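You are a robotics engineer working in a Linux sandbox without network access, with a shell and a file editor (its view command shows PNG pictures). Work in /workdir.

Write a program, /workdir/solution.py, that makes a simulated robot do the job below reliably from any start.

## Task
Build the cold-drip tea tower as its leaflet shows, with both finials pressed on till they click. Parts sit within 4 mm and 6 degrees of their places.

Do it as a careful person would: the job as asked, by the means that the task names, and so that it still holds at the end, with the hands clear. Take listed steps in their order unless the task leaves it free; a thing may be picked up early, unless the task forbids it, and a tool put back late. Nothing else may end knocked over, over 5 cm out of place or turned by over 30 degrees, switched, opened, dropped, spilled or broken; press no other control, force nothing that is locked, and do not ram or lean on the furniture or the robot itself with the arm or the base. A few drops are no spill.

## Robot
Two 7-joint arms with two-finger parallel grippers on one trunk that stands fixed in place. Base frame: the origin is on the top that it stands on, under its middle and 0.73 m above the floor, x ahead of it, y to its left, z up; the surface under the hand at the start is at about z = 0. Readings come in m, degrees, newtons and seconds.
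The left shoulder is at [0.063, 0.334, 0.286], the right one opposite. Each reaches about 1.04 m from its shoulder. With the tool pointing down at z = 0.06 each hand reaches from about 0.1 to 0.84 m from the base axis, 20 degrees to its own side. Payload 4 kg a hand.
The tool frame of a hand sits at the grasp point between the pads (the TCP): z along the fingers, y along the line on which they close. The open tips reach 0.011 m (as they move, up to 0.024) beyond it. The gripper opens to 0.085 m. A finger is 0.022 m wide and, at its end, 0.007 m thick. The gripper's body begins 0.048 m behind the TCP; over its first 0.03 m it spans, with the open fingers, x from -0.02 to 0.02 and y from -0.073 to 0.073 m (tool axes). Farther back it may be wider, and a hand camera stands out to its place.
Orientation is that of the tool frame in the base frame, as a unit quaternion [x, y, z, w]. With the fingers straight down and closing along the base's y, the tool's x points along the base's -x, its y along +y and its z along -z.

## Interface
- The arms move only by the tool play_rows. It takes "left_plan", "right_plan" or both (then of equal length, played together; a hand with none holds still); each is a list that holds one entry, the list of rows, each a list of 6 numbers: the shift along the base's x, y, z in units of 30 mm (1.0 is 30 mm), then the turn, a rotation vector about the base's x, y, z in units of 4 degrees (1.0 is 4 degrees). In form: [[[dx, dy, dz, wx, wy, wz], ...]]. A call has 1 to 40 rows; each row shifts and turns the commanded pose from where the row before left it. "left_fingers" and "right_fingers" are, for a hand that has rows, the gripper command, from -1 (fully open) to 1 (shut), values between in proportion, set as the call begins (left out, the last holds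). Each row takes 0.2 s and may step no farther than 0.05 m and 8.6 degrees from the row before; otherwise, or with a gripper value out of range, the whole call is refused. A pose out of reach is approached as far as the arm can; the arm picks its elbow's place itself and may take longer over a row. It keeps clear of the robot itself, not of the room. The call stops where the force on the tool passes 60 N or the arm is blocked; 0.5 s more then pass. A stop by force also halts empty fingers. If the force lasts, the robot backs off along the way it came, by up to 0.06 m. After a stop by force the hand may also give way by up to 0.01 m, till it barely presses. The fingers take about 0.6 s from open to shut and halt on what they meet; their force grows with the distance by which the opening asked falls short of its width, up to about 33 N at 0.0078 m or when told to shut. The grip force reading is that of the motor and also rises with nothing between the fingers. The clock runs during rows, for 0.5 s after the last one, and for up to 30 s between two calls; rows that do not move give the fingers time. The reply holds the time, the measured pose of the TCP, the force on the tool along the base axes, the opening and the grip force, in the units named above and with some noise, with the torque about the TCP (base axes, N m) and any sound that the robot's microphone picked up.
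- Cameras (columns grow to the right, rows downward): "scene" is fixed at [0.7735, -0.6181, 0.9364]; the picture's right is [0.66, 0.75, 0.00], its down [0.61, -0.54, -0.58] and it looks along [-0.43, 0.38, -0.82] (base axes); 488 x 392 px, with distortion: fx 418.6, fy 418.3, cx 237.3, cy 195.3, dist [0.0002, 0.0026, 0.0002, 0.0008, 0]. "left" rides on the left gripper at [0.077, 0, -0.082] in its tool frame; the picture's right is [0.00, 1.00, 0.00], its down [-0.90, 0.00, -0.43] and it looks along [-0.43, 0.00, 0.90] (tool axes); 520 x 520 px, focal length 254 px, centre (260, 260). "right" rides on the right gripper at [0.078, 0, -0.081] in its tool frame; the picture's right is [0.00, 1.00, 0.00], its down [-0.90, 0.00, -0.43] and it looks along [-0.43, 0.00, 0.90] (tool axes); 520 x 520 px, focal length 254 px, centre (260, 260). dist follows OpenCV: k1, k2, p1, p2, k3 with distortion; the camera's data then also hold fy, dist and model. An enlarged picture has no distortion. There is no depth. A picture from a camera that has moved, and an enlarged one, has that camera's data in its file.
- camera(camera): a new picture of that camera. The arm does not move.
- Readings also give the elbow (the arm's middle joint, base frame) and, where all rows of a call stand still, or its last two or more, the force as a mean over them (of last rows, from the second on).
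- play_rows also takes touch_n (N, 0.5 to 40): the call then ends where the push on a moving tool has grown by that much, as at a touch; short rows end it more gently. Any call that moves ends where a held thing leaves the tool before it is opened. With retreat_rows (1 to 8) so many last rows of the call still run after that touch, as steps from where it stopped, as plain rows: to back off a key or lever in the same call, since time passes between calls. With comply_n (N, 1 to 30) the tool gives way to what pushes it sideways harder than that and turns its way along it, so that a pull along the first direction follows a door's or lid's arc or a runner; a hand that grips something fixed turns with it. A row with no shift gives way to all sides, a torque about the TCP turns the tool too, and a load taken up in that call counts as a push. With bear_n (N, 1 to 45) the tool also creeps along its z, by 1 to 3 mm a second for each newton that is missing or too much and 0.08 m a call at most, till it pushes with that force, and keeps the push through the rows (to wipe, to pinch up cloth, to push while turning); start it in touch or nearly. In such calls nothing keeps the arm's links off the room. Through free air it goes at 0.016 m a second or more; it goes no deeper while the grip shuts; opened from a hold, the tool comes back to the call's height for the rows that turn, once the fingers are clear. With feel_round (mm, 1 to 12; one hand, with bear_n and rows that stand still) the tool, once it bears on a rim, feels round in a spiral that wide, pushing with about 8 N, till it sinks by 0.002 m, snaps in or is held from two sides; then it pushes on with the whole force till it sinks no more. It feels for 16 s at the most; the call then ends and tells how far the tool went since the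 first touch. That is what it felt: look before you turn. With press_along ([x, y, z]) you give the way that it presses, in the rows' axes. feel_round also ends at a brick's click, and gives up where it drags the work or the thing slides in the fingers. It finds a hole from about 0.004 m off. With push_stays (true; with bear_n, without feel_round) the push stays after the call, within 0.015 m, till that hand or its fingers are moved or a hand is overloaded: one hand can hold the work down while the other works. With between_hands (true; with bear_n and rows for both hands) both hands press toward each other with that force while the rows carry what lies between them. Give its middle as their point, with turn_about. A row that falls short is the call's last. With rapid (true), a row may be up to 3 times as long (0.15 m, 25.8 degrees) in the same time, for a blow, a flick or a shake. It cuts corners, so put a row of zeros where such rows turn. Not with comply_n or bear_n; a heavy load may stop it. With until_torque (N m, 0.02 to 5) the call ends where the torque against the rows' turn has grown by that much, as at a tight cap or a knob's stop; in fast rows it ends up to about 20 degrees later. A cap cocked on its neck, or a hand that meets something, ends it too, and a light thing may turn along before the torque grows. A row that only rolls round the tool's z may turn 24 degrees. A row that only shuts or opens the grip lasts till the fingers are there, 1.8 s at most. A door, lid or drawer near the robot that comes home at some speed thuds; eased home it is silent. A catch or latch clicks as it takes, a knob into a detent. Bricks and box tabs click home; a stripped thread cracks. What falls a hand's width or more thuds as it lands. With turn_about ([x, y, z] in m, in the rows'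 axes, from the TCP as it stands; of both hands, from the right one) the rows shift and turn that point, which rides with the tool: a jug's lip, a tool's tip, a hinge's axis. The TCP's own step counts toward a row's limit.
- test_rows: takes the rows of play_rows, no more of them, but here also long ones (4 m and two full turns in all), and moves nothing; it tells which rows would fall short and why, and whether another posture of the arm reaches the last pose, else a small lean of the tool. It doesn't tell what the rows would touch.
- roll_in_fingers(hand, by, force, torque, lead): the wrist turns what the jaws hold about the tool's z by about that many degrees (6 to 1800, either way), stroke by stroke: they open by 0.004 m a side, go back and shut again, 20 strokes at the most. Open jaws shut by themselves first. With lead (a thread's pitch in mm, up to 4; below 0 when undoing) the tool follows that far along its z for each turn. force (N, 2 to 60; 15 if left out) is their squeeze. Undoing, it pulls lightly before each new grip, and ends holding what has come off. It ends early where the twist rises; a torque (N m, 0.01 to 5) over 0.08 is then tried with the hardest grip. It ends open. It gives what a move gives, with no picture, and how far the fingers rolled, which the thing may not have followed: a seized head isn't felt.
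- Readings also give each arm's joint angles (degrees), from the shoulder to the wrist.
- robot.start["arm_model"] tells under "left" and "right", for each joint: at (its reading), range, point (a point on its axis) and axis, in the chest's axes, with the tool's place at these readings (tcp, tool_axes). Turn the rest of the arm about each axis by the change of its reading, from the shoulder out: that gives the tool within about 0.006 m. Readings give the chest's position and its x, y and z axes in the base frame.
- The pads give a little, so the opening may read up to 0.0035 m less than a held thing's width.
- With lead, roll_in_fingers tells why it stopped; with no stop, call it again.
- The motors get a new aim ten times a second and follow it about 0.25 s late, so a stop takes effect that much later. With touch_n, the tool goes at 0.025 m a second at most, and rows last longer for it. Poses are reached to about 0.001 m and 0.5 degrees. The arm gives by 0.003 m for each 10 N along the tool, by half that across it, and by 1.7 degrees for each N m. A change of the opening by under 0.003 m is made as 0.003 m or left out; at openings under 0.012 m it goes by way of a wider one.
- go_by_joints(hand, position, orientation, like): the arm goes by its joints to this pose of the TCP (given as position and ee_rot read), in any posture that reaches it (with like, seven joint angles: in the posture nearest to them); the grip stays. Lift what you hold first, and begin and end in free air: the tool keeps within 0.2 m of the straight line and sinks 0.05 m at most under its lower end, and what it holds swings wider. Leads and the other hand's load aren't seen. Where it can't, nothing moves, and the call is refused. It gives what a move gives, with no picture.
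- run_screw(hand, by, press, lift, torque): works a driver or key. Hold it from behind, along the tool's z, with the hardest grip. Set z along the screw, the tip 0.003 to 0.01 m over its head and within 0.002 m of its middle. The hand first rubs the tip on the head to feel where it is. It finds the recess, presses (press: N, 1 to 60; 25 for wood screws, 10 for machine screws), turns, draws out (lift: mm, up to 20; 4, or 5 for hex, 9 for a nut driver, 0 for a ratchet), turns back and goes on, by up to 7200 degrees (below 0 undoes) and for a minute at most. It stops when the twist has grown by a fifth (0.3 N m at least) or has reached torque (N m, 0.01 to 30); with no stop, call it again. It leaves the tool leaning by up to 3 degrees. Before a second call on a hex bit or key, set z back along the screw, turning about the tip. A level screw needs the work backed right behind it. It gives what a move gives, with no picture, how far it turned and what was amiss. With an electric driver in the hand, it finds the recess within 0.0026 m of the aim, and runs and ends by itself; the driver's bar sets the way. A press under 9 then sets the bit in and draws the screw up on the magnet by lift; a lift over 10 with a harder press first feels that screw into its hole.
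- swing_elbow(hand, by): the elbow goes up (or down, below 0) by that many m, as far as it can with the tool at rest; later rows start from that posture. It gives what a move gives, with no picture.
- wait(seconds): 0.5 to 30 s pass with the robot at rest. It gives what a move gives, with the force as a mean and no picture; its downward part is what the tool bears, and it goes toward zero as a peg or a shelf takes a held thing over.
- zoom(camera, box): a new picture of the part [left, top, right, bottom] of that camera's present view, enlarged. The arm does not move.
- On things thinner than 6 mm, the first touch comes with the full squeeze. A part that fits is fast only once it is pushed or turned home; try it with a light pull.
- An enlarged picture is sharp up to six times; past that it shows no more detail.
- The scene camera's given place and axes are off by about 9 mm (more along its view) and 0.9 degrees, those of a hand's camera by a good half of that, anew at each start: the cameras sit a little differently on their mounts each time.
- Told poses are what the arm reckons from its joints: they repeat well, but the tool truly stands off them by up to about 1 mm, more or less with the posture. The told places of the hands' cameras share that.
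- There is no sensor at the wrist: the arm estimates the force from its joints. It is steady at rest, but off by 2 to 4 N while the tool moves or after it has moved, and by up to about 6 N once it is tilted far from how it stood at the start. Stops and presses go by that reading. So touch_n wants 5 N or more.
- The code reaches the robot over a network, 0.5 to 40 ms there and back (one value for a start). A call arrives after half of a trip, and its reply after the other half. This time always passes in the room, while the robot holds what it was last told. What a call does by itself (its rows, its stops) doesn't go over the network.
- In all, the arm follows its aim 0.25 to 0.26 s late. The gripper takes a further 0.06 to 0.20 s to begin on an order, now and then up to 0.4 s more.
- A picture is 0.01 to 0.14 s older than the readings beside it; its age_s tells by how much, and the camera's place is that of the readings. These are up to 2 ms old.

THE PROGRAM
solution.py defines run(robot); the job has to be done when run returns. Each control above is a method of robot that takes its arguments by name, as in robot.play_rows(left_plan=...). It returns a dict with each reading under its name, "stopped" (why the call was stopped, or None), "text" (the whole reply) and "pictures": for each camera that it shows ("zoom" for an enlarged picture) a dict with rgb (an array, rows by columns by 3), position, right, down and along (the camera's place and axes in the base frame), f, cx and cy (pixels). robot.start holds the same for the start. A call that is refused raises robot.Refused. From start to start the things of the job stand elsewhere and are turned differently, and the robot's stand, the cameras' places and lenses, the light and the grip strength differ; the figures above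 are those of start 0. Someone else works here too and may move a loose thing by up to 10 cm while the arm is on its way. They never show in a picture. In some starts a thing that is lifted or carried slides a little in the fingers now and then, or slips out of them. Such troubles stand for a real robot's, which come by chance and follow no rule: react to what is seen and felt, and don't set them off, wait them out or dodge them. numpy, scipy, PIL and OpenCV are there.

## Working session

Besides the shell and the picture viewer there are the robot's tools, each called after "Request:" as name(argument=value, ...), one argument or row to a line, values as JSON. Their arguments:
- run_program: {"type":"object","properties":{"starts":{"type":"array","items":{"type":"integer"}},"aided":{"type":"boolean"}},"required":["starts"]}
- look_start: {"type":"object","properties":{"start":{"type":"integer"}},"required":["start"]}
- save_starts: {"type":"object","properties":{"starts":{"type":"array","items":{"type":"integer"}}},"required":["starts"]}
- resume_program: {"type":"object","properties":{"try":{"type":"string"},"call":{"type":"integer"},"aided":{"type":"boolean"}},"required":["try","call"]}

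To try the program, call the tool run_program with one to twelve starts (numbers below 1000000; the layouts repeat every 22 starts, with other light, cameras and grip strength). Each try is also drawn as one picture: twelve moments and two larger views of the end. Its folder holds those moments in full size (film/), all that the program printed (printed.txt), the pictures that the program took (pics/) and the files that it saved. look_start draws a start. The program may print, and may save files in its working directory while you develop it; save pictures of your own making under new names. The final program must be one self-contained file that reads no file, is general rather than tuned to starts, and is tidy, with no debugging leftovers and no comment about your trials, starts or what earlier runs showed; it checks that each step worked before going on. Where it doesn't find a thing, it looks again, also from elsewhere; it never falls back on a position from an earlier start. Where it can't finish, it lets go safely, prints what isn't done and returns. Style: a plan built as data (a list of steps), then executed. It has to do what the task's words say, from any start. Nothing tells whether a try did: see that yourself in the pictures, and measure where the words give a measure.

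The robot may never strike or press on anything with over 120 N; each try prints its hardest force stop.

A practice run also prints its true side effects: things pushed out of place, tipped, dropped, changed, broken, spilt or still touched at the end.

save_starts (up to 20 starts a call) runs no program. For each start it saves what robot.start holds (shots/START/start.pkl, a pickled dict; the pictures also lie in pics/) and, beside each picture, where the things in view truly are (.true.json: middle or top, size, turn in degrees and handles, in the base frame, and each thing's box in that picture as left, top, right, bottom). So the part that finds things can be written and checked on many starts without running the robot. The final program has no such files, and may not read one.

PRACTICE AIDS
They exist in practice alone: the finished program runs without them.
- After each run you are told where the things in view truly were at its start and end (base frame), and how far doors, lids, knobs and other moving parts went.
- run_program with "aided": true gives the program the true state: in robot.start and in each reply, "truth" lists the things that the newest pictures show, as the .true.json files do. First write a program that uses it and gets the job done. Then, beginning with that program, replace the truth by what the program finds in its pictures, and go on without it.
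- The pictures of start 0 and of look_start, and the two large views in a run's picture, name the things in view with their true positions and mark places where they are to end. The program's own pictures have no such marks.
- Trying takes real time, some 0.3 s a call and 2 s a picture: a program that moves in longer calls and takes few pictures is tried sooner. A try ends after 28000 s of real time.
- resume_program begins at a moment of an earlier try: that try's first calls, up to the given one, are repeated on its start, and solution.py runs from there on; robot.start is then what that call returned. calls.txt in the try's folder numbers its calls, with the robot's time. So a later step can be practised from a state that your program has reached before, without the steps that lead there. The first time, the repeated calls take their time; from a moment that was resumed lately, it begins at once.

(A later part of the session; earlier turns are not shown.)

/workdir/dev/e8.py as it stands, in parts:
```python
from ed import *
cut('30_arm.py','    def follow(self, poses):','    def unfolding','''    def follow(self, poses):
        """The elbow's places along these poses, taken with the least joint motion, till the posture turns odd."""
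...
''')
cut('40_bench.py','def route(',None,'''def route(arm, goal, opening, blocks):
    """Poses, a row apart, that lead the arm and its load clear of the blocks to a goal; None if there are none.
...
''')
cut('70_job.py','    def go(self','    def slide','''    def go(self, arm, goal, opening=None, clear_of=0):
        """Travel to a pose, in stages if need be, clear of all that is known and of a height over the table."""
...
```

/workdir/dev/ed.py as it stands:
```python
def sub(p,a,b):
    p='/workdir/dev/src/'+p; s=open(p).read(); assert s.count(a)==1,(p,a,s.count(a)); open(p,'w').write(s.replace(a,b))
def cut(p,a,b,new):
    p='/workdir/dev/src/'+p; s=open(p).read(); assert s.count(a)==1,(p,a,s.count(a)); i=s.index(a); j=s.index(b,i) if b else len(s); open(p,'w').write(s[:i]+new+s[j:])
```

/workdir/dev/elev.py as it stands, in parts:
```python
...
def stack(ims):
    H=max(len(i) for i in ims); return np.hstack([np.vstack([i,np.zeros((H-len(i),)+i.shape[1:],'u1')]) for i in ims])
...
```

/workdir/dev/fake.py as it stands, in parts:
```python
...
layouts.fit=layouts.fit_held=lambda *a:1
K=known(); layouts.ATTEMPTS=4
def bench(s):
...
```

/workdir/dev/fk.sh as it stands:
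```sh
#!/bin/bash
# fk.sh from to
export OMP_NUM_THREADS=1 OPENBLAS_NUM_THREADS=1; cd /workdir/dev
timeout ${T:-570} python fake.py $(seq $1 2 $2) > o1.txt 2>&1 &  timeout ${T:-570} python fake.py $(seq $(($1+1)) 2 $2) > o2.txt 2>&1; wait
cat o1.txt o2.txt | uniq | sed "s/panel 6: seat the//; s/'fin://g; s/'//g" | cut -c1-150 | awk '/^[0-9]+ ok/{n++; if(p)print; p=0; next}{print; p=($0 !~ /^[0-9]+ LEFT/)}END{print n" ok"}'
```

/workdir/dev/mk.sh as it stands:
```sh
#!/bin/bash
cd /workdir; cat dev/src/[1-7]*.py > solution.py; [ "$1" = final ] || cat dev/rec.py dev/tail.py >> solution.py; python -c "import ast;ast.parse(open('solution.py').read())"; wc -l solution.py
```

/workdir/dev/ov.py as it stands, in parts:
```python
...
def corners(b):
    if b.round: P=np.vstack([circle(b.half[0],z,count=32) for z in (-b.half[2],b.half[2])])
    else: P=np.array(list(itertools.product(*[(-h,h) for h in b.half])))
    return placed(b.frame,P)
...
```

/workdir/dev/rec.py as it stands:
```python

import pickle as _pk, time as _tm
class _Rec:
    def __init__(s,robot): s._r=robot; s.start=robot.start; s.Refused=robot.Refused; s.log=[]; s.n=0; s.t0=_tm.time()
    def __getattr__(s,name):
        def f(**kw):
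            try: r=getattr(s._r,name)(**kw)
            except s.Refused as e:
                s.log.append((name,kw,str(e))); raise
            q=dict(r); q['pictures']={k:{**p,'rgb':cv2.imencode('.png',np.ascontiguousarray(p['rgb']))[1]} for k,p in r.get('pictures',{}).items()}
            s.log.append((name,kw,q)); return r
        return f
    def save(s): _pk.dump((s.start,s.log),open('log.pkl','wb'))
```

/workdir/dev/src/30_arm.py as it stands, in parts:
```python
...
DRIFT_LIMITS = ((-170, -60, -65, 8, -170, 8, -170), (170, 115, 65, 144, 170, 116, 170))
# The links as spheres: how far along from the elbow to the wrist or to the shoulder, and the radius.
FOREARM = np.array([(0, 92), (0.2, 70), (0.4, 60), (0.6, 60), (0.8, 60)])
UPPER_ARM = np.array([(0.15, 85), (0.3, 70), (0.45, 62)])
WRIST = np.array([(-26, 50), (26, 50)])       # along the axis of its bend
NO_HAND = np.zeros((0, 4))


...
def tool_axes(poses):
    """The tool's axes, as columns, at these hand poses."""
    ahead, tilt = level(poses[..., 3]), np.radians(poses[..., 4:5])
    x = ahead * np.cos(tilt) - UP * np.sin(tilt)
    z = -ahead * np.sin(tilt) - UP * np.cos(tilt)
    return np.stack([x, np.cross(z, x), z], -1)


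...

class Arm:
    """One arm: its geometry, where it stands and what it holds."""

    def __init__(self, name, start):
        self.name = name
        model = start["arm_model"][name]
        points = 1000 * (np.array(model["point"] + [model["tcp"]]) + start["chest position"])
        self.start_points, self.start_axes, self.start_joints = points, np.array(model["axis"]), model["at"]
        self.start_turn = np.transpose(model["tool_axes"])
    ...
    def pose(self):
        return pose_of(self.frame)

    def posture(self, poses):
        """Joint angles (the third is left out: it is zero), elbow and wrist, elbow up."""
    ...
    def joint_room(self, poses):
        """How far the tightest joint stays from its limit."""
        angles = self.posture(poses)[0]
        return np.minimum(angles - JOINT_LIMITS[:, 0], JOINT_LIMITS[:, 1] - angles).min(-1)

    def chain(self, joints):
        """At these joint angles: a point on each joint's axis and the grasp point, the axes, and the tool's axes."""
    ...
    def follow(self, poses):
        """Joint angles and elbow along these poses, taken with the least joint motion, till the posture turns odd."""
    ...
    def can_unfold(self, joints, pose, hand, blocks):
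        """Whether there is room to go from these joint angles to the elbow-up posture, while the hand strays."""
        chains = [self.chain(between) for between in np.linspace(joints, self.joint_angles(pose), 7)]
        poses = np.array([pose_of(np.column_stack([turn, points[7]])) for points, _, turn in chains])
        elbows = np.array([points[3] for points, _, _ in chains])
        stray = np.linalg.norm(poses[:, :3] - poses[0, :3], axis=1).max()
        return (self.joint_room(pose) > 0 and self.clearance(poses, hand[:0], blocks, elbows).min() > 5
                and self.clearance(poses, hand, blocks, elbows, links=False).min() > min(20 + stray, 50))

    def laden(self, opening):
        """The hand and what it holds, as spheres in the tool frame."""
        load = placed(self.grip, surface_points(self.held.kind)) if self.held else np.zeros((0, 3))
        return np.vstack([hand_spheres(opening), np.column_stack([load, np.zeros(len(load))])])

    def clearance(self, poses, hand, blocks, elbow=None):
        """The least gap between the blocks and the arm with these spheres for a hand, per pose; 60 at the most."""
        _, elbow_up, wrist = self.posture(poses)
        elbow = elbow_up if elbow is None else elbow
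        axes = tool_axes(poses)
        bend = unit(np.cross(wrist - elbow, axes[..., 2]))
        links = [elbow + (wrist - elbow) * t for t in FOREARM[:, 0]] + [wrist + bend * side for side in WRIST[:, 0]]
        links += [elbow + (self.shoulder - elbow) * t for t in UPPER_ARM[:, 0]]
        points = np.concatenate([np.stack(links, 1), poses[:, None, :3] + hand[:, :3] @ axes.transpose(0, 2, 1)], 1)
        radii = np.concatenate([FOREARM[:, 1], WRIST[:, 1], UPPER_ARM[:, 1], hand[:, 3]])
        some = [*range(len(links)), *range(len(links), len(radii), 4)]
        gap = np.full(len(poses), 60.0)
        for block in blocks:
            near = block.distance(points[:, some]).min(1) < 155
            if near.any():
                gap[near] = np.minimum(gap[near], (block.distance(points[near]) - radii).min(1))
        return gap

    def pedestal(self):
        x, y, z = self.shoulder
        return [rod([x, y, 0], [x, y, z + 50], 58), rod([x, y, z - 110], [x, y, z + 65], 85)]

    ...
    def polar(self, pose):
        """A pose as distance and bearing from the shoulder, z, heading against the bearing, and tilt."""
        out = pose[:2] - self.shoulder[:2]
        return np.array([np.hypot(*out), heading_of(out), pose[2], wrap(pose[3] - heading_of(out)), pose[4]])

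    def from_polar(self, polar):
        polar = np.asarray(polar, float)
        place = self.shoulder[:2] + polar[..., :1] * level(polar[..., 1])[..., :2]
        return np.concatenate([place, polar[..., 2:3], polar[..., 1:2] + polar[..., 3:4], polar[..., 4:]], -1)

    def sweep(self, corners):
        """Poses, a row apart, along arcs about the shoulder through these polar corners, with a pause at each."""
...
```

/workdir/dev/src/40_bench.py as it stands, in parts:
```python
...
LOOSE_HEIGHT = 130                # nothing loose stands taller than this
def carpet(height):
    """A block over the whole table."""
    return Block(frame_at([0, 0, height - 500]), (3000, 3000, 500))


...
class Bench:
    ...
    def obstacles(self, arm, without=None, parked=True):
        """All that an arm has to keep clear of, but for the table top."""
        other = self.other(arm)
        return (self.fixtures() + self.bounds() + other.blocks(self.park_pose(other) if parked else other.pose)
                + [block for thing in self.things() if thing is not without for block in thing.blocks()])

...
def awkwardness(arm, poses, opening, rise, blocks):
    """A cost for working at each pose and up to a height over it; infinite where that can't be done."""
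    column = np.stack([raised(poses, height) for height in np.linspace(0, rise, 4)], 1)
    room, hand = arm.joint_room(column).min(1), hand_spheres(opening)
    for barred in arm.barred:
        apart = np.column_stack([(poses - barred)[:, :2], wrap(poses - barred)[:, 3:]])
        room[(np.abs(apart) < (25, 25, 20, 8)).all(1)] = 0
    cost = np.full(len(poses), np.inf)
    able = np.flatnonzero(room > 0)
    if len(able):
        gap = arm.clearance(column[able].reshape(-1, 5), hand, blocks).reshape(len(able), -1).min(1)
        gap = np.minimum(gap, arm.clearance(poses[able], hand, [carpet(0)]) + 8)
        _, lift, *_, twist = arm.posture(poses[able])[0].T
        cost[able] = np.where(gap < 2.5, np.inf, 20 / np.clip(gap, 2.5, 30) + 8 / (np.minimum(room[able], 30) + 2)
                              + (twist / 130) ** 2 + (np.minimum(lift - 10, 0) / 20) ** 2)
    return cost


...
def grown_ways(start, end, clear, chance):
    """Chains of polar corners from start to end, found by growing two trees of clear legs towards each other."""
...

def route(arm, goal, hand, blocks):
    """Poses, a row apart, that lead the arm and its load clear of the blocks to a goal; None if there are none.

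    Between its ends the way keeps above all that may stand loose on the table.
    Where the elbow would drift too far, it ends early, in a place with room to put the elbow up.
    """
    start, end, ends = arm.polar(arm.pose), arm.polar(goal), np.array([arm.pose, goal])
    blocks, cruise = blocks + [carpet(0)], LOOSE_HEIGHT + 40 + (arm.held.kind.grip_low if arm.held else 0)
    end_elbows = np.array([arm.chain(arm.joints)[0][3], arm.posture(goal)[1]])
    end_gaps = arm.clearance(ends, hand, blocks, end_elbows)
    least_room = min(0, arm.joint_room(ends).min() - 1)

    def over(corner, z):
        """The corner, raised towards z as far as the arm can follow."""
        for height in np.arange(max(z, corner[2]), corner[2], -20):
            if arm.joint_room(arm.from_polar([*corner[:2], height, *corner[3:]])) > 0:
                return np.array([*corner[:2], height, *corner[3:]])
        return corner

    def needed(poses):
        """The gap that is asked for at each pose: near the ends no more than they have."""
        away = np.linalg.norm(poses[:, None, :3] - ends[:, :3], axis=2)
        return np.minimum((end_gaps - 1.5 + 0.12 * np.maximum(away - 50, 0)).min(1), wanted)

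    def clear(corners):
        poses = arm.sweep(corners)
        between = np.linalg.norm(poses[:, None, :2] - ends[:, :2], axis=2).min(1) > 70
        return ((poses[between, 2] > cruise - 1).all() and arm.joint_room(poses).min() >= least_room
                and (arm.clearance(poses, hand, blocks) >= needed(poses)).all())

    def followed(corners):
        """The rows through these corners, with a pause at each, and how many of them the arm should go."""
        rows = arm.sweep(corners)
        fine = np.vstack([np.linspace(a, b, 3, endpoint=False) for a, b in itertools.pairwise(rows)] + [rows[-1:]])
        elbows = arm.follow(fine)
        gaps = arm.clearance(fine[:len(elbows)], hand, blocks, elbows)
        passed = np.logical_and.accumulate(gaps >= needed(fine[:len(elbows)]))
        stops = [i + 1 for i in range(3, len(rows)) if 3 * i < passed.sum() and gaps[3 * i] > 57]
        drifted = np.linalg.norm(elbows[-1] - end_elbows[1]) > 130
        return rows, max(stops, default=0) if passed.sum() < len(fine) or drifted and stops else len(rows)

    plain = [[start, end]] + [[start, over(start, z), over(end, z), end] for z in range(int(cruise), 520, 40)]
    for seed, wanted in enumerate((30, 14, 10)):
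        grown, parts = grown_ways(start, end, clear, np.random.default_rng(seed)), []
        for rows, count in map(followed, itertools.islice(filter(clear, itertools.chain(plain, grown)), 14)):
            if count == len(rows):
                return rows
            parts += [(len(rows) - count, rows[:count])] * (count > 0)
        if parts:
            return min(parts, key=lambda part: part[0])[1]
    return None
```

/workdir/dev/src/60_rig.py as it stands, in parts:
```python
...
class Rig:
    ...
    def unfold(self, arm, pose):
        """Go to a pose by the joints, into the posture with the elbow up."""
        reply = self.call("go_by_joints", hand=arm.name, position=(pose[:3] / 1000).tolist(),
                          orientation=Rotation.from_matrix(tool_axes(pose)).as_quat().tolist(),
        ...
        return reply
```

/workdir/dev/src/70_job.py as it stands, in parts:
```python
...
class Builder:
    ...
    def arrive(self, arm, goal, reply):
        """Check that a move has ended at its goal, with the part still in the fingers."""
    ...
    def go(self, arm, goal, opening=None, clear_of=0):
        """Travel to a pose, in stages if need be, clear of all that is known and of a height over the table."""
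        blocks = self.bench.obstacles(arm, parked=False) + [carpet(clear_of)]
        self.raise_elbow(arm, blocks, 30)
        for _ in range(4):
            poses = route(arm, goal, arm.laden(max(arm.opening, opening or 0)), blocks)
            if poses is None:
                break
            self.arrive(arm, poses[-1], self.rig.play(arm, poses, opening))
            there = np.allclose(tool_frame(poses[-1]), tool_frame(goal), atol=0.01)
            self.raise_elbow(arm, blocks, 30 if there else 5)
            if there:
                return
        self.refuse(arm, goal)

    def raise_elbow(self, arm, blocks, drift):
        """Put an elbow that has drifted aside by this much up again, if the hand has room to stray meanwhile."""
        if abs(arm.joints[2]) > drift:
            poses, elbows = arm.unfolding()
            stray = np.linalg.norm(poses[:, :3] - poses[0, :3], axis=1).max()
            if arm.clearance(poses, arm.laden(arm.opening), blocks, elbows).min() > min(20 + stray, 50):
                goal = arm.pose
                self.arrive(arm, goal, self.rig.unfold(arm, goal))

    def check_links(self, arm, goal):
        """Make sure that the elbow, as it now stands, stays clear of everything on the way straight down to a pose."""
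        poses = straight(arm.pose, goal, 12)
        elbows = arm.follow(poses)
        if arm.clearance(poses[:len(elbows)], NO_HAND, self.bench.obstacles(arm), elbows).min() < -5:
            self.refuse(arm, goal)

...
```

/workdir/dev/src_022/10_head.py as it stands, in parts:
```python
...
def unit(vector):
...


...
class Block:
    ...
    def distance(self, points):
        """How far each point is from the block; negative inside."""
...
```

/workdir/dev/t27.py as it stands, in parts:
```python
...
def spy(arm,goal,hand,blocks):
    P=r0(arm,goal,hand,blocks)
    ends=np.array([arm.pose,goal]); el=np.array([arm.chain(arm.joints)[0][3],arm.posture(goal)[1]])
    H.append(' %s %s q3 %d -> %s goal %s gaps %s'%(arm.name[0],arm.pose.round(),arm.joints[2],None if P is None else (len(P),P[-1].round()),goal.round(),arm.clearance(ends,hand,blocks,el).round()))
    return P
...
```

```bash
cd /workdir/dev; python - <<'E'
from ed import *
cut('30_arm.py','        return (self.joint_room(pose) > 0 and','\n    def laden','''        return (self.joint_room(pose) > 0 and self.link_gap(poses, blocks, elbows).min() > 0
                and hand_gap(poses, hand, blocks).min() > min(20 + stray, 50))
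''')
cut('30_arm.py','    def clearance(self','    def pedestal','''    def link_gap(self, poses, blocks, elbow=None):
        """The least gap between the blocks and the arm's links, per pose; the elbow is up unless it is given."""
        _, elbow_up, wrist = self.posture(poses)
        elbow = elbow_up if elbow is None else elbow
        bend = unit(np.cross(wrist - elbow, tool_axes(poses)[..., 2]))
        points = [elbow + (wrist - elbow) * t for t in FOREARM[:, 0]] + [wrist + bend * side for side in WRIST[:, 0]]
        points += [elbow + (self.shoulder - elbow) * t for t in UPPER_ARM[:, 0]]
        return least_gap(np.stack(points, 1), np.vstack([FOREARM, WRIST, UPPER_ARM])[:, 1], blocks, 1)

''')
sub('30_arm.py','NO_HAND = np.zeros((0, 4))\n','')
sub('30_arm.py','''class Arm:''','''def least_gap(points, radii, blocks, skip):
    """The least gap, up to 60, between the blocks and each set of spheres; a few of them tell which sets are near."""
    gap = np.full(len(points), 60.0)
    for block in blocks:
        near = block.distance(points[:, ::skip]).min(1) < 150
        if near.any():
            gap[near] = np.minimum(gap[near], (block.distance(points[near]) - radii).min(1))
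    return gap


def hand_gap(poses, hand, blocks):
    """The least gap between the blocks and the spheres of a hand, per pose."""
    return least_gap(poses[:, None, :3] + hand[:, :3] @ tool_axes(poses).transpose(0, 2, 1), hand[:, 3], blocks, 4)


class Arm:''')
cut('40_bench.py','        gap = arm.clearance(column','        _, lift,','''        spread = column[able].reshape(-1, 5)
        gap = np.minimum(hand_gap(spread, hand, blocks), arm.link_gap(spread, blocks)).reshape(len(able), -1).min(1)
        gap = np.minimum(gap, hand_gap(poses[able], hand, [carpet(0)]) + 8)
''')
cut('40_bench.py','def route(arm',None,'''def route(arm, goal, hand, blocks):
    """Poses, a row apart, that lead the arm and its load clear of the blocks to a goal; None if there are none.

    Between its ends the way keeps above all that may stand loose on the table.
    Where the elbow would drift too far, it ends early, in a place with room to put the elbow up.
    """
    start, end, ends = arm.polar(arm.pose), arm.polar(goal), np.array([arm.pose, goal])
    blocks, cruise = blocks + [carpet(0)], LOOSE_HEIGHT + 40 + (arm.held.kind.grip_low if arm.held else 0)
    end_elbows, end_gaps = np.array([arm.chain(arm.joints)[0][3], arm.posture(goal)[1]]), hand_gap(ends, hand, blocks)
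    least_room = min(0, arm.joint_room(ends).min() - 1)
    least_link_gap = min(10, arm.link_gap(ends, blocks, end_elbows).min() - 3)

    def over(corner, z):
        """The corner, raised towards z as far as the arm can follow."""
        for height in np.arange(max(z, corner[2]), corner[2], -20):
            if arm.joint_room(arm.from_polar([*corner[:2], height, *corner[3:]])) > 0:
                return np.array([*corner[:2], height, *corner[3:]])
        return corner

    def free(poses, elbows=None):
        """Whether each pose has the wanted gap, or near the ends as much as they have."""
        away = np.linalg.norm(poses[:, None, :3] - ends[:, :3], axis=2)
        needed = np.minimum((end_gaps - 1.5 + 0.12 * np.maximum(away - 50, 0)).min(1), wanted)
        return (hand_gap(poses, hand, blocks) >= needed) & (arm.link_gap(poses, blocks, elbows) >= least_link_gap)

    def clear(corners):
        poses = arm.sweep(corners)
        between = np.linalg.norm(poses[:, None, :2] - ends[:, :2], axis=2).min(1) > 70
        return ((poses[between, 2] > cruise - 1).all() and arm.joint_room(poses).min() >= least_room
                and free(poses).all())

    def followed(corners):
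        """A cost for the rows that are left over or for a drifted elbow, and the rows to go through these corners."""
        rows = arm.sweep(corners)
        fine = np.vstack([np.linspace(a, b, 3, endpoint=False) for a, b in itertools.pairwise(rows)] + [rows[-1:]])
        joints, elbows = arm.follow(fine)
        passed = np.logical_and.accumulate(free(fine[:len(elbows)], elbows)).sum()
        drift = np.linalg.norm(elbows[-1] - end_elbows[1]) if passed == len(fine) else np.inf
        if drift < 130:
            return 0, rows
        roomy = hand_gap(rows, hand, blocks) > 25
        for i in range((passed - 1) // 3, 2, -1):
            if roomy[i] and arm.can_unfold(joints[3 * i], rows[i], hand, blocks):
                return len(rows) - 1 - i, rows[:i + 1]
        return drift, rows

    plain = [[start, end]] + [[start, over(start, z), over(end, z), end] for z in range(int(cruise), 520, 40)]
    for seed, wanted in enumerate((30, 14, 10)):
        grown, ways = grown_ways(start, end, clear, np.random.default_rng(seed)), []
        for cost, rows in map(followed, itertools.islice(filter(clear, itertools.chain(plain, grown)), 14)):
            if cost < 6:
                return rows
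            ways += [(cost, rows)] * bool(np.isfinite(cost))
        if ways:
            return min(ways, key=lambda way: way[0])[1]
    return None
''')
cut('70_job.py','        if abs(arm.joints[2]) > drift:','    def check_links','''        goal = arm.pose
        if abs(arm.joints[2]) > drift and arm.can_unfold(arm.joints, goal, arm.laden(arm.opening), blocks):
            self.arrive(arm, goal, self.rig.unfold(arm, goal))

''')
sub('70_job.py','self.raise_elbow(arm, blocks, 30 if there else 5)','self.raise_elbow(arm, blocks, 20 if there else 3)')
sub('70_job.py','''        elbows = arm.follow(poses)
        if arm.clearance(poses[:len(elbows)], NO_HAND, self.bench.obstacles(arm), elbows).min() < -5:''','''        _, elbows = arm.follow(poses)
        if arm.link_gap(poses[:len(elbows)], self.bench.obstacles(arm), elbows).min() < -5:''')
E
sed -i 's/arm.clearance(ends,hand,blocks,el).round()/(layouts.hand_gap(ends,hand,blocks).round(),arm.link_gap(ends,blocks,el).round())/' t27.py;  time ./fk.sh 0 21
```

```text
 finial (first): no clear path for the right hand
4 ok [r0>0, r29>-55, r0>0, r44>-41] u17 317s 20s
 finial (second): no clear path for the right hand
6 ok [l43>-41, r15>15, r-42>43] u15 334s 19s
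 finial (second): no clear path for the right hand
5 ok [l43>-41, r14>15, r-42>43] u20 341s 46s
 finial (second): no clear path for the left hand
11 ok [r44>-41, l22>-63] u22 316s 19s
 finial (first): no clear path for the right hand
17 ok [r29>-55, r15>15, r43>-41] u15 318s 18s
22 ok
real	3m44.534s
user	6m46.062s
sys	0m1.132s
```

```bash
cd /workdir/dev; python - <<'E'
from ed import *
sub('40_bench.py','''        drift = np.linalg.norm(elbows[-1] - end_elbows[1]) if passed == len(fine) else np.inf
        if drift < 130:
''','''        drift = abs(joints[-1, 2]) if passed == len(fine) else np.inf
        if drift < DRIFT:
''')
sub('40_bench.py','        return drift, rows\n','        return 2 * drift, rows\n')
sub('30_arm.py','# The links as spheres','DRIFT = 28                        # of the third joint, beyond which the elbow is put up again\n# The links as spheres')
sub('70_job.py','20 if there else 3','DRIFT if there else 3')
sub('70_job.py','self.raise_elbow(arm, blocks, 30)','self.raise_elbow(arm, blocks, DRIFT)')
E
(python t27.py 4 6 5 > o1.txt &  python t27.py 11 17 21 > o2.txt; wait); cat o1.txt o2.txt | sed 's/array//g' | cut -c1-200
```

```text
4 0 ['fin:r0>0', 'fin:r29>-55', 'fin:r0>0', 'fin:r44>-41']
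['shift', 'pick', 'slide', 'check_links'] [101.  45.  10. 102.  62.  31.  61.]
 r [182. 269.  78. -12.  15.] q3 -17 -> (7, ([198., 239.,  78.,  30.,  15.])) goal [198. 239.  78. 390.  15.] gaps (([20., 32.]), ([50., 46.]))
 r [198. 239.  68.  30.  15.] q3 -24 -> (27, ([193., 164., 143., 196.,  22.])) goal [ 189.  233.   78. -150.   38.] gaps (([29., 14.]), ([46., 38.]))
 r [193. 164. 143. 196.  22.] q3 0 -> (6, ([210., 190., 126., 202.,  30.])) goal [ 189.  233.   78. -150.   38.] gaps (([49., 14.]), ([60., 38.]))
 r [210. 190. 126. 202.  30.] q3 0 -> (3, ([189., 233.,  78., 210.,  38.])) goal [ 189.  233.   78. -150.   38.] gaps (([37., 14.]), ([60., 38.]))
panel 6: seat the finial (second): no clear path for the right hand
6 0 ['fin:l43>-41', 'fin:r15>15', 'fin:r-42>43']
['fetch', 'pick', 'overlook', 'go'] [ 87.  26.  -1.  76.   0.  78. -58.]
 r [ 87. 148.  82. -60.  36.] q3 -2 -> (32, ([ 80., 160., 289.,  30.,   0.])) goal [ 80. 160. 160.  30.   0.] gaps (([32., 15.]), ([60., 55.]))
 r [ 80. 160. 289.  30.   0.] q3 -1 -> (12, ([ 80., 160., 289.,  30.,   0.])) goal [ 80. 160. 160.  30.   0.] gaps (([27., 15.]), ([60., 55.]))
 r [ 80. 160. 289.  30.   0.] q3 -1 -> (12, ([ 80., 160., 289.,  30.,   0.])) goal [ 80. 160. 160.  30.   0.] gaps (([27., 15.]), ([60., 55.]))
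 r [ 80. 160. 289.  30.   0.] q3 -1 -> (12, ([ 80., 160., 289.,  30.,   0.])) goal [ 80. 160. 160.  30.   0.] gaps (([27., 15.]), ([60., 55.]))
panel 6: seat the finial (second): no clear path for the right hand
5 0 ['fin:l43>-41', 'fin:r14>15', 'fin:r-50>35']
['shift', 'pick', 'overlook', 'go'] [  66.   41.    0.   95.   49.   66. -131.]
 r [ 425. -161.  306.   30.    0.] q3 13 -> (2, ([ 425., -161.,  306.,   30.,    0.])) goal [ 425. -161.  306.   30.    0.] gaps (([30., 30.]), ([60., 60.]))
 r [ 425. -161.  306.   30.    0.] q3 13 -> (13, ([ 382., -531.,  430.,  -32.,    0.])) goal [ 382. -531.  430.  -32.    0.] gaps (([32., 60.]), ([60., 60.]))
 l [419. 454. 430.  19.   0.] q3 0 -> (18, ([438.,   6., 163.,  36., -45.])) goal [405. -48. 132.  38. -50.] gaps (([60., 13.]), ([60., 58.]))
 l [438.   6. 163.  36. -45.] q3 0 -> None goal [405. -48. 132.  38. -50.] gaps (([40., 13.]), ([60., 58.]))
panel 6: seat the finial (second): no clear path for the left hand
11 0 ['fin:r44>-41', 'fin:l22>-63']
17 0 ['fin:r29>-55', 'fin:r15>15', 'fin:r43>-41']
21 0 ['fin:r44>-41', 'fin:l29>30', 'fin:r29>-55']
```

```bash
cd /workdir/dev; python - <<'E'
from ed import *
sub('40_bench.py','if roomy[i] and arm.can_unfold','if roomy[i] and abs(joints[3 * i, 2]) > 10 and arm.can_unfold')
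E
time ./fk.sh 0 43
```

```text
 finial (second): no clear path for the right hand
6 ok [l43>-41, r15>15, r-42>43] u16 333s 24s
 finial (second): no clear path for the right hand
8 ok [l43>-41, r15>15, r44>-41] u21 347s 23s
 finial (second): no clear path for the right hand
30 ok [l43>-41, r0>0, r44>-41] u19 335s 22s
 finial (second): no clear path for the left hand
34 LEFT 5 [r43>-41, l-15>-15, l-14>-15] u16 274s 42s
 finial (second): the finial cannot be reached
38 LEFT 5 [r44>-41] u10 193s 6s
 finial (second): no clear path for the left hand
11 ok [r44>-41, l22>-63] u18 314s 20s
 finial (first): no clear path for the right hand
 finial (second): no clear path for the right hand
13 ok [l14>15, r-41>43, r29>30, r-41>43] u18 345s 21s
 finial (first): no clear path for the right hand
27 ok [r38>-47, r0>0, r44>-41] u15 325s 28s
 finial (first): no clear path for the right hand
39 ok [r0>0, r44>-41, l29>-55] u23 350s 34s
42 ok
real	7m19.792s
user	13m44.957s
sys	0m2.055s
```

```bash
cd /workdir/dev; (python t27.py 34 8 > o1.txt &  python t27.py 13 11 27 > o2.txt; wait); cat o1.txt o2.txt | sed 's/array//g; s/\. / /g; s/[()]//g; s/  */ /g' | cut -c1-170
```

```text
['shift', 'pick', 'overlook', 'go'] [ 79 19 -0 105 14 30 -25.]
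 l [ 185 -232 78 -80 -15.] q3 -20 -> 29, [ 175., -138., 216., -204., -5.] goal [ 200 -239 78 170 -15.] gaps [13., 21.], [60., 56.]
 l [ 175 -138 216 156 -5.] q3 0 -> 14, [ 200., -239., 78., -190., -15.] goal [ 200 -239 78 170 -15.] gaps [60., 21.], [60., 56.]
 l [ 200 -239 68 170 -15.] q3 -1 -> 23, [ 198., -190., 237., -64., -28.] goal [ 188 -233 77 -30 -42.] gaps [21., 9.], [57., 28.]
 l [ 198 -190 237 -64 -28.] q3 0 -> None goal [ 188 -233 77 -30 -42.] gaps [35., 9.], [60., 28.]
panel 6: seat the finial second: no clear path for the left hand
['shift', 'pick', 'overlook', 'go'] [ 89 23 -0 108 34 39 102.]
 l [ 198 -190 237 -64 -28.] q3 0 -> None goal [ 188 -233 77 -30 -42.] gaps [35., 9.], [60., 28.]
 l [ 198 -190 237 -64 -28.] q3 0 -> 31, [419., 454., 430., 19., 0.] goal [419 454 430 19 0.] gaps [35., 60.], [60., 60.]
 l [419 454 430 19 0.] q3 0 -> 36, [ 172., -152., 193., -216., 26.] goal [ 191 -235 78 -210 30.] gaps [60., 10.], [60., 23.]
 l [ 172 -152 193 144 26.] q3 0 -> None goal [ 191 -235 78 -210 30.] gaps [59., 10.], [60., 23.]
panel 6: seat the finial second: no clear path for the left hand
['shift', 'pick', 'overlook', 'go'] [ 86 23 -0 103 23 42 114.]
 l [ 172 -152 193 144 26.] q3 0 -> None goal [ 191 -235 78 -210 30.] gaps [59., 10.], [60., 23.]
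 l [ 172 -152 193 144 26.] q3 0 -> 37, [419., 454., 430., 19., 0.] goal [419 454 430 19 0.] gaps [59., 60.], [60., 60.]
 l [419 454 430 19 0.] q3 0 -> 36, [ 173., -152., 194., -216., 20.] goal [ 192 -236 79 -210 22.] gaps [60., 9.], [60., 17.]
 l [ 173 -152 194 144 20.] q3 0 -> None goal [ 192 -236 79 -210 22.] gaps [56., 9.], [60., 17.]
panel 6: seat the finial second: no clear path for the left hand
['shift', 'pick', 'overlook', 'go'] [ 79 23 -0 94 13 39 -27.]
 l [419 454 430 19 0.] q3 0 -> 35, [ 195., -236., 160., -50., -15.] goal [ 195 -236 160 -50 -15.] gaps [60., 10.], [60., 31.]
 l [ 195 -236 78 -50 -15.] q3 -12 -> 5, [ 238., -315., 78., -80., -15.] goal [ 238 -315 78 280 -15.] gaps [13., 26.], [34., 18.]
 l [ 238 -315 68 -80 -15.] q3 -27 -> 14, [ 209., -221., 248., -60., -25.] goal [ 233 -308 105 -60 -42.] gaps [28., 8.], [24., 54.]
 l [ 209 -221 248 -60 -25.] q3 0 -> None goal [ 233 -308 105 -60 -42.] gaps [34., 8.], [60., 54.]
panel 6: seat the finial second: no clear path for the left hand
34 5 ['fin:r43>-41', 'fin:l-15>-15', 'fin:l-14>-15']
['shift', 'put_down', 'put_down', 'go'] [ 90 39 -0 104 66 36 -115.]
 r [227 233 77 210 44.] q3 6 -> 35, [218., 202., 174., 49., -32.] goal [227 232 90 30 -42.] gaps [34., 26.], [32., 44.]
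 r [218 202 174 49 -32.] q3 0 -> 5, [224., 222., 174., 36., -38.] goal [227 232 90 30 -42.] gaps [53., 26.], [60., 44.]
 r [224 222 174 36 -38.] q3 0 -> 12, [213., 186., 216., 30., -28.] goal [227 232 90 30 -42.] gaps [30., 26.], [60., 44.]
 r [213 186 216 30 -28.] q3 0 -> 4, [223., 221., 122., 30., -38.] goal [227 232 90 30 -42.] gaps [43., 26.], [60., 44.]
panel 6: seat the finial second: no clear path for the right hand
8 0 ['fin:l43>-41', 'fin:r15>15', 'fin:r44>-41']
['put_down', 'put_down', 'lower', 'check_links'] [100 47 28 105 72 15 56.]
 l [325 278 68 -10 15.] q3 7 -> 22, [220., 674., 430., 65., 0.] goal [220 674 430 65 0.] gaps [18., 60.], [60., 60.]
 r [ 429 -238 430 14 0.] q3 0 -> 24, [332., 273., 160., 150., -42.] goal [332 273 160 150 -42.] gaps [60., 60.], [21., 60.]
 r [332 273 77 150 -42.] q3 0 -> 12, [312., 241., 87., 197., 25.] goal [307 232 90 210 44.] gaps [42., 56.], [56., 57.]
 r [312 241 87 197 25.] q3 0 -> 12, [307., 232., 90., 210., 44.] goal [307 232 90 210 44.] gaps [50., 56.], [33., 57.]
panel 6: seat the finial first: no clear path for the right hand
['put_down', 'put_down', 'lower', 'check_links'] [100 47 28 105 72 15 56.]
 r [160 324 78 -4 30.] q3 13 -> 13, [326., 274., 78., -50., 30.] goal [326 274 78 310 30.] gaps [11., 36.], [60., 60.]
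 r [326 274 68 -50 30.] q3 17 -> 30, [332., 273., 160., 150., -42.] goal [332 273 160 150 -42.] gaps [28., 60.], [56., 60.]
 r [332 273 77 150 -42.] q3 0 -> 12, [312., 241., 87., 197., 25.] goal [307 232 90 210 44.] gaps [42., 56.], [56., 57.]
 r [312 241 87 197 25.] q3 0 -> 12, [307., 232., 90., 210., 44.] goal [307 232 90 210 44.] gaps [50., 56.], [33., 57.]
panel 6: seat the finial second: no clear path for the right hand
13 0 ['fin:l14>15', 'fin:r-41>43', 'fin:r29>30', 'fin:r-41>43']
['shift', 'pick', 'overlook', 'go'] [ 66 41 0 95 49 66 -131.]
 r [ 425 -161 306 30 0.] q3 13 -> 2, [ 425., -161., 306., 30., 0.] goal [ 425 -161 306 30 0.] gaps [30., 30.], [60., 60.]
 r [ 425 -161 306 30 0.] q3 13 -> 13, [ 382., -531., 430., -32., 0.] goal [ 382 -531 430 -32 0.] gaps [32., 60.], [60., 60.]
 l [419 454 430 19 0.] q3 0 -> 18, [438., 6., 163., 36., -45.] goal [405 -48 132 38 -50.] gaps [60., 13.], [60., 58.]
 l [438 6 163 36 -45.] q3 0 -> None goal [405 -48 132 38 -50.] gaps [40., 13.], [60., 58.]
panel 6: seat the finial second: no clear path for the left hand
11 0 ['fin:r44>-41', 'fin:l22>-63']
['shift', 'put_down', 'put_down', 'go'] [ 75 43 0 78 -17 80 146.]
 l [300 143 277 -2 0.] q3 -7 -> 21, [220., 674., 430., 65., 0.] goal [220 674 430 65 0.] gaps [42., 60.], [60., 60.]
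 r [ 429 -238 430 14 0.] q3 18 -> 26, [218., 324., 160., -7., 38.] goal [218 324 160 -7 38.] gaps [60., 60.], [45., 60.]
 r [218 324 78 -7 38.] q3 -1 -> 40, [ 87., 130., 154., 215., -26.] goal [ 94 168 88 210 -47.] gaps [50., 16.], [60., 60.]
 r [ 87 130 154 215 -26.] q3 0 -> None goal [ 94 168 88 210 -47.] gaps [35., 16.], [31., 60.]
panel 6: seat the finial first: no clear path for the right hand
27 0 ['fin:r38>-47', 'fin:r0>0', 'fin:r44>-41']
```

```bash
cd /workdir/dev; python - <<'E'
from ed import *
sub('40_bench.py','''        _, lift, *_, twist = arm.posture''','''        _, lift, _, _, bend, twist = arm.posture''')
sub('40_bench.py','''(np.minimum(lift - 10, 0) / 20) ** 2)''','''(np.minimum(lift - 10, 0) / 20) ** 2
                              + (np.minimum(bend - 50, 0) / 15) ** 2)''')
E
sed -i 's/layouts.ATTEMPTS=4/layouts.ATTEMPTS=6/' fake.py; time ./fk.sh 0 43
```

```text
 finial (second): no clear path for the right hand
6 ok [l43>-41, r15>15, r-58>27] u16 336s 20s
 finial (second): no clear path for the right hand
8 ok [l43>-41, r15>15, r-50>35] u15 355s 25s
 finial (second): the finial cannot be reached
38 LEFT 5 [r44>-41] u8 195s 7s
 finial (second): no clear path for the right hand
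5 ok [l43>-41, r14>15, r-42>43] u17 349s 57s
 finial (second): no clear path for the left hand
11 ok [r44>-41, l22>-63] u18 315s 20s
 finial (first): no clear path for the right hand
39 ok [r0>0, r44>-41, l29>-55] u22 351s 31s
43 ok
real	7m47.132s
user	14m17.775s
sys	0m2.074s
```

```bash
cd /workdir/dev; ./mk.sh
```

```text
1961 solution.py
```

Request:
run_program(
  starts=[49,50,52,37,39,40],
  aided=true,
)

```text
start 49: the program ran to its end; ended at 1282 s after 645 calls; force stops 0; side effects: none; picture: runs/023_start49/film.png
truly, at the start (base frame, m): tower base middle [0.3, 0.143, 0.02], turned 178.0 degrees; drip flask middle [0.027, 0.101, 0.04], turned -12.0 degrees; walnut column middle [0.667, 0.26, 0.067], turned 163.0 degrees; brass column middle [0.647, 0.194, 0.059], turned 163.0 degrees; tower shelf middle [0.591, 0.095, 0.021], turned 169.0 degrees; walnut column middle [0.595, 0.282, 0.067], turned 163.0 degrees; brass column middle [0.575, 0.215, 0.059], turned 163.0 degrees; tower shelf middle [0.574, 0.007, 0.021], turned 169.0 degrees; short brew glass middle [0.065, -0.127, 0.032], turned 50.0 degrees; leaf basket middle [0.172, -0.053, 0.024], turned 57.0 degrees; tall water glass middle [0.262, -0.011, 0.044], turned -169.0 degrees; tank lid middle [-0.055, 0.201, 0.009], turned 118.0 degrees; drip needle middle [0.523, 0.268, 0.071], turned 163.0 degrees; tower finial middle [0.17, 0.247, 0.011], turned 26.0 degrees; tower finial middle [0.31, 0.266, 0.011], turned -82.0 degrees; column rack middle [0.592, 0.247, 0.033], turned 163.0 degrees
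truly, at the end (base frame, m): tower base middle [0.3, 0.143, 0.02], turned 178.0 degrees; drip flask middle [0.3, 0.143, 0.056], turned -15.0 degrees; walnut column middle [0.24, 0.146, 0.083], turned 87.0 degrees; brass column middle [0.361, 0.142, 0.18], turned 176.0 degrees; tower shelf middle [0.301, 0.144, 0.217], turned 179.0 degrees; walnut column middle [0.36, 0.142, 0.083], turned 147.0 degrees; brass column middle [0.24, 0.146, 0.18], turned 176.0 degrees; tower shelf middle [0.301, 0.144, 0.122], turned 178.0 degrees; short brew glass middle [0.301, 0.145, 0.145], turned 48.0 degrees; leaf basket middle [0.301, 0.145, 0.163], turned 131.0 degrees; tall water glass middle [0.302, 0.145, 0.252], turned -140.0 degrees; tank lid middle [0.302, 0.145, 0.299], turned 11.0 degrees; drip needle middle [0.302, 0.144, 0.277], turned 176.0 degrees; tower finial middle [0.24, 0.146, 0.236], turned 6.0 degrees; tower finial middle [0.361, 0.142, 0.236], turned -104.0 degrees; leaflet middle [0.535, -0.206, 0.133], turned -170.0 degrees
panel 6: seat the finial (second): no clear path for the right hand
panel 6: seat the finial (second): no clear path for the right hand
panel 6: seat the finial (second): no clear path for the right hand
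panel 6: seat the finial (second): no clear path for the right hand
The tower is built.
t 1281.7 real 1517

start 50: the program ran to its end; ended at 802 s after 487 calls; force stops 0; side effects: none; picture: runs/023_start50/film.png
truly, at the start (base frame, m): tower base middle [0.35, 0.115, 0.02], turned -175.0 degrees; drip flask middle [0.109, 0.008, 0.04], turned -106.0 degrees; walnut column middle [0.644, 0.307, 0.067], turned 172.0 degrees; brass column middle [0.634, 0.238, 0.059], turned 172.0 degrees; tower shelf middle [0.56, 0.15, 0.021], turned -169.0 degrees; walnut column middle [0.57, 0.318, 0.067], turned 172.0 degrees; brass column middle [0.559, 0.248, 0.059], turned 172.0 degrees; tower shelf middle [0.577, 0.062, 0.021], turned -169.0 degrees; short brew glass middle [0.195, -0.002, 0.032], turned 37.0 degrees; leaf basket middle [0.105, 0.142, 0.024], turned 172.0 degrees; tall water glass middle [0.295, -0.041, 0.044], turned -67.0 degrees; tank lid middle [0.111, -0.172, 0.009], turned -114.0 degrees; drip needle middle [0.5, 0.293, 0.071], turned 172.0 degrees; tower finial middle [0.355, 0.305, 0.011], turned -97.0 degrees; tower finial middle [0.184, 0.268, 0.011], turned -12.0 degrees; leaflet middle [0.452, -0.273, 0.133], turned -172.0 degrees
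truly, at the end (base frame, m): tower base middle [0.35, 0.115, 0.02], turned -175.0 degrees; drip flask middle [0.35, 0.116, 0.056], turned -74.0 degrees; walnut column middle [0.41, 0.12, 0.083], turned 131.0 degrees; brass column middle [0.291, 0.11, 0.18], turned -168.0 degrees; tower shelf middle [0.351, 0.116, 0.217], turned -175.0 degrees; walnut column middle [0.29, 0.11, 0.083], turned 159.0 degrees; brass column middle [0.41, 0.121, 0.18], turned -168.0 degrees; tower shelf middle [0.35, 0.116, 0.122], turned -175.0 degrees; short brew glass middle [0.35, 0.116, 0.145], turned 87.0 degrees; leaf basket middle [0.35, 0.117, 0.163], turned 177.0 degrees; tall water glass middle [0.351, 0.116, 0.252], turned -51.0 degrees; tank lid middle [0.351, 0.116, 0.299], turned 162.0 degrees; drip needle middle [0.351, 0.116, 0.277], turned 132.0 degrees; tower finial middle [0.291, 0.11, 0.236], turned 66.0 degrees; tower finial middle [0.41, 0.121, 0.236], turned -57.0 degrees; leaflet middle [0.452, -0.273, 0.133], turned -172.0 degrees
panel 6: seat the finial (second): no clear path for the right hand
The tower is built.
t 801.5 real 873

start 52: the program ran to its end; ended at 848 s after 494 calls; force stops 0; side effects: none; picture: runs/023_start52/film.png
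truly, at the start (base frame, m): tower base middle [0.371, 0.09, 0.02], turned -93.0 degrees; drip flask middle [0.423, 0.292, 0.04], turned 24.0 degrees; walnut column middle [0.685, 0.304, 0.067], turned 179.0 degrees; brass column middle [0.684, 0.234, 0.059], turned 179.0 degrees; tower shelf middle [0.592, 0.096, 0.021], turned -178.0 degrees; walnut column middle [0.61, 0.306, 0.067], turned 179.0 degrees; brass column middle [0.609, 0.236, 0.059], turned 179.0 degrees; tower shelf middle [0.595, 0.006, 0.021], turned -178.0 degrees; short brew glass middle [-0.088, 0.2, 0.032], turned -91.0 degrees; leaf basket middle [0.304, 0.309, 0.024], turned -154.0 degrees; tall water glass middle [0.186, -0.016, 0.044], turned 91.0 degrees; tank lid middle [0.118, 0.231, 0.009], turned -3.0 degrees; drip needle middle [0.545, 0.272, 0.071], turned 179.0 degrees; tower finial middle [0.266, 0.175, 0.011], turned 139.0 degrees; tower finial middle [0.271, 0.234, 0.011], turned 71.0 degrees; leaflet middle [0.49, -0.189, 0.133], turned -171.0 degrees
truly, at the end (base frame, m): tower base middle [0.371, 0.09, 0.02], turned -93.0 degrees; drip flask middle [0.372, 0.089, 0.056], turned -54.0 degrees; walnut column middle [0.368, 0.03, 0.083], turned 131.0 degrees; brass column middle [0.374, 0.15, 0.18], turned 94.0 degrees; tower shelf middle [0.371, 0.09, 0.217], turned -93.0 degrees; walnut column middle [0.375, 0.15, 0.083], turned 71.0 degrees; brass column middle [0.368, 0.03, 0.18], turned 101.0 degrees; tower shelf middle [0.372, 0.09, 0.122], turned -94.0 degrees; short brew glass middle [0.371, 0.09, 0.145], turned 11.0 degrees; leaf basket middle [0.371, 0.09, 0.163], turned -173.0 degrees; tall water glass middle [0.371, 0.091, 0.252], turned 88.0 degrees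; tank lid middle [0.371, 0.09, 0.299], turned 173.0 degrees; drip needle middle [0.371, 0.09, 0.277], turned 138.0 degrees; tower finial middle [0.374, 0.15, 0.236], turned -36.0 degrees; tower finial middle [0.368, 0.03, 0.236], turned 85.0 degrees; leaflet middle [0.49, -0.189, 0.133], turned -171.0 degrees
panel 6: seat the finial (second): no clear path for the right hand
panel 6: seat the finial (second): no clear path for the right hand
The tower is built.
t 848.1 real 895

start 37: the program ran to its end; ended at 809 s after 480 calls; force stops 0; side effects: none; picture: runs/023_start37/film.png
truly, at the start (base frame, m): tower base middle [0.405, -0.043, 0.02], turned 65.0 degrees; drip flask middle [0.37, -0.247, 0.04], turned 48.0 degrees; walnut column middle [0.652, -0.237, 0.067], turned 142.0 degrees; brass column middle [0.609, -0.293, 0.059], turned 142.0 degrees; tower shelf middle [0.503, -0.321, 0.021], turned 137.0 degrees; walnut column middle [0.592, -0.191, 0.067], turned 142.0 degrees; brass column middle [0.549, -0.247, 0.059], turned 142.0 degrees; tower shelf middle [0.441, -0.387, 0.021], turned 137.0 degrees; short brew glass middle [0.127, -0.142, 0.032], turned 164.0 degrees; leaf basket middle [0.181, -0.21, 0.024], turned 73.0 degrees; tall water glass middle [0.29, -0.158, 0.044], turned 43.0 degrees; tank lid middle [0.177, 0.12, 0.009], turned -16.0 degrees; drip needle middle [0.519, -0.179, 0.071], turned 142.0 degrees; tower finial middle [0.261, 0.045, 0.011], turned 95.0 degrees; tower finial middle [0.339, 0.07, 0.011], turned 69.0 degrees; leaflet middle [0.385, -0.611, 0.133], turned 132.0 degrees
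truly, at the end (base frame, m): tower base middle [0.405, -0.043, 0.02], turned 65.0 degrees; drip flask middle [0.406, -0.044, 0.056], turned 38.0 degrees; walnut column middle [0.43, 0.011, 0.083], turned -168.0 degrees; brass column middle [0.379, -0.097, 0.18], turned -153.0 degrees; tower shelf middle [0.405, -0.043, 0.122], turned -115.0 degrees; walnut column middle [0.379, -0.097, 0.083], turned -168.0 degrees; tower shelf middle [0.404, -0.042, 0.217], turned -115.0 degrees; short brew glass middle [0.405, -0.043, 0.145], turned 153.0 degrees; leaf basket middle [0.405, -0.043, 0.163], turned 92.0 degrees; tall water glass middle [0.405, -0.043, 0.252], turned 63.0 degrees; tank lid middle [0.405, -0.043, 0.299], turned 19.0 degrees; drip needle middle [0.405, -0.043, 0.277], turned 147.0 degrees; tower finial middle [0.43, 0.011, 0.236], turned -116.0 degrees; tower finial middle [0.379, -0.097, 0.236], turned 2.0 degrees; leaflet middle [0.385, -0.611, 0.133], turned 132.0 degrees
panel 4: seat the brew glass: the brew glass is not where it was
panel 6: seat the finial (first): no clear path for the left hand
The tower is built.
t 808.7 real 863

start 39: the program ran to its end; ended at 855 s after 547 calls; force stops 0; side effects: none; picture: runs/023_start39/film.png
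truly, at the start (base frame, m): tower base middle [0.333, 0.097, 0.02], turned 179.0 degrees; drip flask middle [0.315, -0.065, 0.04], turned 112.0 degrees; walnut column middle [0.651, 0.237, 0.067], turned 177.0 degrees; brass column middle [0.647, 0.167, 0.059], turned 177.0 degrees; tower shelf middle [0.604, 0.065, 0.021], turned -158.0 degrees; walnut column middle [0.576, 0.241, 0.067], turned 177.0 degrees; brass column middle [0.572, 0.171, 0.059], turned 177.0 degrees; tower shelf middle [0.637, -0.019, 0.021], turned -158.0 degrees; short brew glass middle [0.172, 0.097, 0.032], turned 113.0 degrees; leaf basket middle [0.238, 0.229, 0.024], turned -172.0 degrees; tall water glass middle [0.111, -0.003, 0.044], turned 67.0 degrees; tank lid middle [0.109, 0.211, 0.009], turned -100.0 degrees; drip needle middle [0.509, 0.21, 0.071], turned 177.0 degrees; tower finial middle [0.107, 0.102, 0.011], turned -120.0 degrees; tower finial middle [0.031, 0.138, 0.011], turned 167.0 degrees; leaflet middle [0.425, -0.289, 0.133], turned 171.0 degrees
truly, at the end (base frame, m): tower base middle [0.333, 0.097, 0.02], turned 179.0 degrees; drip flask middle [0.334, 0.098, 0.056], turned 117.0 degrees; walnut column middle [0.393, 0.096, 0.083], turned 133.0 degrees; brass column middle [0.393, 0.096, 0.18], turned -169.0 degrees; tower shelf middle [0.333, 0.097, 0.217], turned 179.0 degrees; walnut column middle [0.274, 0.098, 0.083], turned 132.0 degrees; brass column middle [0.274, 0.098, 0.18], turned -169.0 degrees; tower shelf middle [0.333, 0.097, 0.122], turned 179.0 degrees; short brew glass middle [0.333, 0.098, 0.145], turned 5.0 degrees; leaf basket middle [0.332, 0.098, 0.163], turned 172.0 degrees; tall water glass middle [0.333, 0.097, 0.252],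 turned 66.0 degrees; tank lid middle [0.332, 0.098, 0.299], turned -100.0 degrees; drip needle middle [0.333, 0.097, 0.277], turned 146.0 degrees; tower finial middle [0.274, 0.098, 0.236], turned -48.0 degrees; tower finial middle [0.393, 0.096, 0.236], turned -26.0 degrees; leaflet middle [0.425, -0.289, 0.133], turned 171.0 degrees
panel 2: seat the flask: the flask is not where it was
panel 2: seat the walnut column (first): the walnut column is not where it was
panel 6: seat the finial (first): the finial is not where it was
The tower is built.
t 855.4 real 955

start 40: the program ran to its end; ended at 780 s after 469 calls; force stops 0; side effects: none; picture: runs/023_start40/film.png
truly, at the start (base frame, m): tower base middle [0.264, -0.116, 0.02], turned -46.0 degrees; drip flask middle [0.204, 0.105, 0.04], turned 63.0 degrees; walnut column middle [0.661, -0.241, 0.067], turned 152.0 degrees; brass column middle [0.628, -0.303, 0.059], turned 152.0 degrees; tower shelf middle [0.441, -0.32, 0.021], turned 146.0 degrees; walnut column middle [0.595, -0.206, 0.067], turned 152.0 degrees; brass column middle [0.562, -0.268, 0.059], turned 152.0 degrees; tower shelf middle [0.39, -0.394, 0.021], turned 146.0 degrees; short brew glass middle [0.47, -0.047, 0.032], turned -68.0 degrees; leaf basket middle [0.366, 0.07, 0.024], turned -163.0 degrees; tall water glass middle [0.184, -0.235, 0.044], turned -143.0 degrees; tank lid middle [0.052, -0.163, 0.009], turned -2.0 degrees; drip needle middle [0.521, -0.206, 0.071], turned 152.0 degrees; tower finial middle [0.409, -0.089, 0.011], turned 109.0 degrees; tower finial middle [0.092, 0.137, 0.011], turned 139.0 degrees; leaflet middle [0.292, -0.541, 0.133], turned 140.0 degrees
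truly, at the end (base frame, m): tower base middle [0.264, -0.116, 0.02], turned -46.0 degrees; drip flask middle [0.263, -0.116, 0.056], turned 62.0 degrees; walnut column middle [0.222, -0.072, 0.083], turned -164.0 degrees; brass column middle [0.305, -0.158, 0.18], turned 106.0 degrees; tower shelf middle [0.264, -0.115, 0.122], turned -46.0 degrees; walnut column middle [0.305, -0.159, 0.083], turned 121.0 degrees; brass column middle [0.222, -0.073, 0.18], turned -59.0 degrees; tower shelf middle [0.264, -0.116, 0.217], turned -46.0 degrees; short brew glass middle [0.263, -0.114, 0.145], turned -69.0 degrees; leaf basket middle [0.263, -0.114, 0.163], turned -178.0 degrees; tall water glass middle [0.264, -0.116, 0.252], turned -128.0 degrees; tank lid middle [0.264, -0.116, 0.299], turned -48.0 degrees; drip needle middle [0.264, -0.116, 0.277], turned 136.0 degrees; tower finial middle [0.305, -0.158, 0.236], turned 137.0 degrees; tower finial middle [0.222, -0.073, 0.236], turned 31.0 degrees; leaflet middle [0.292, -0.541, 0.133], turned 140.0 degrees
The tower is built.
t 780.4 real 844
```

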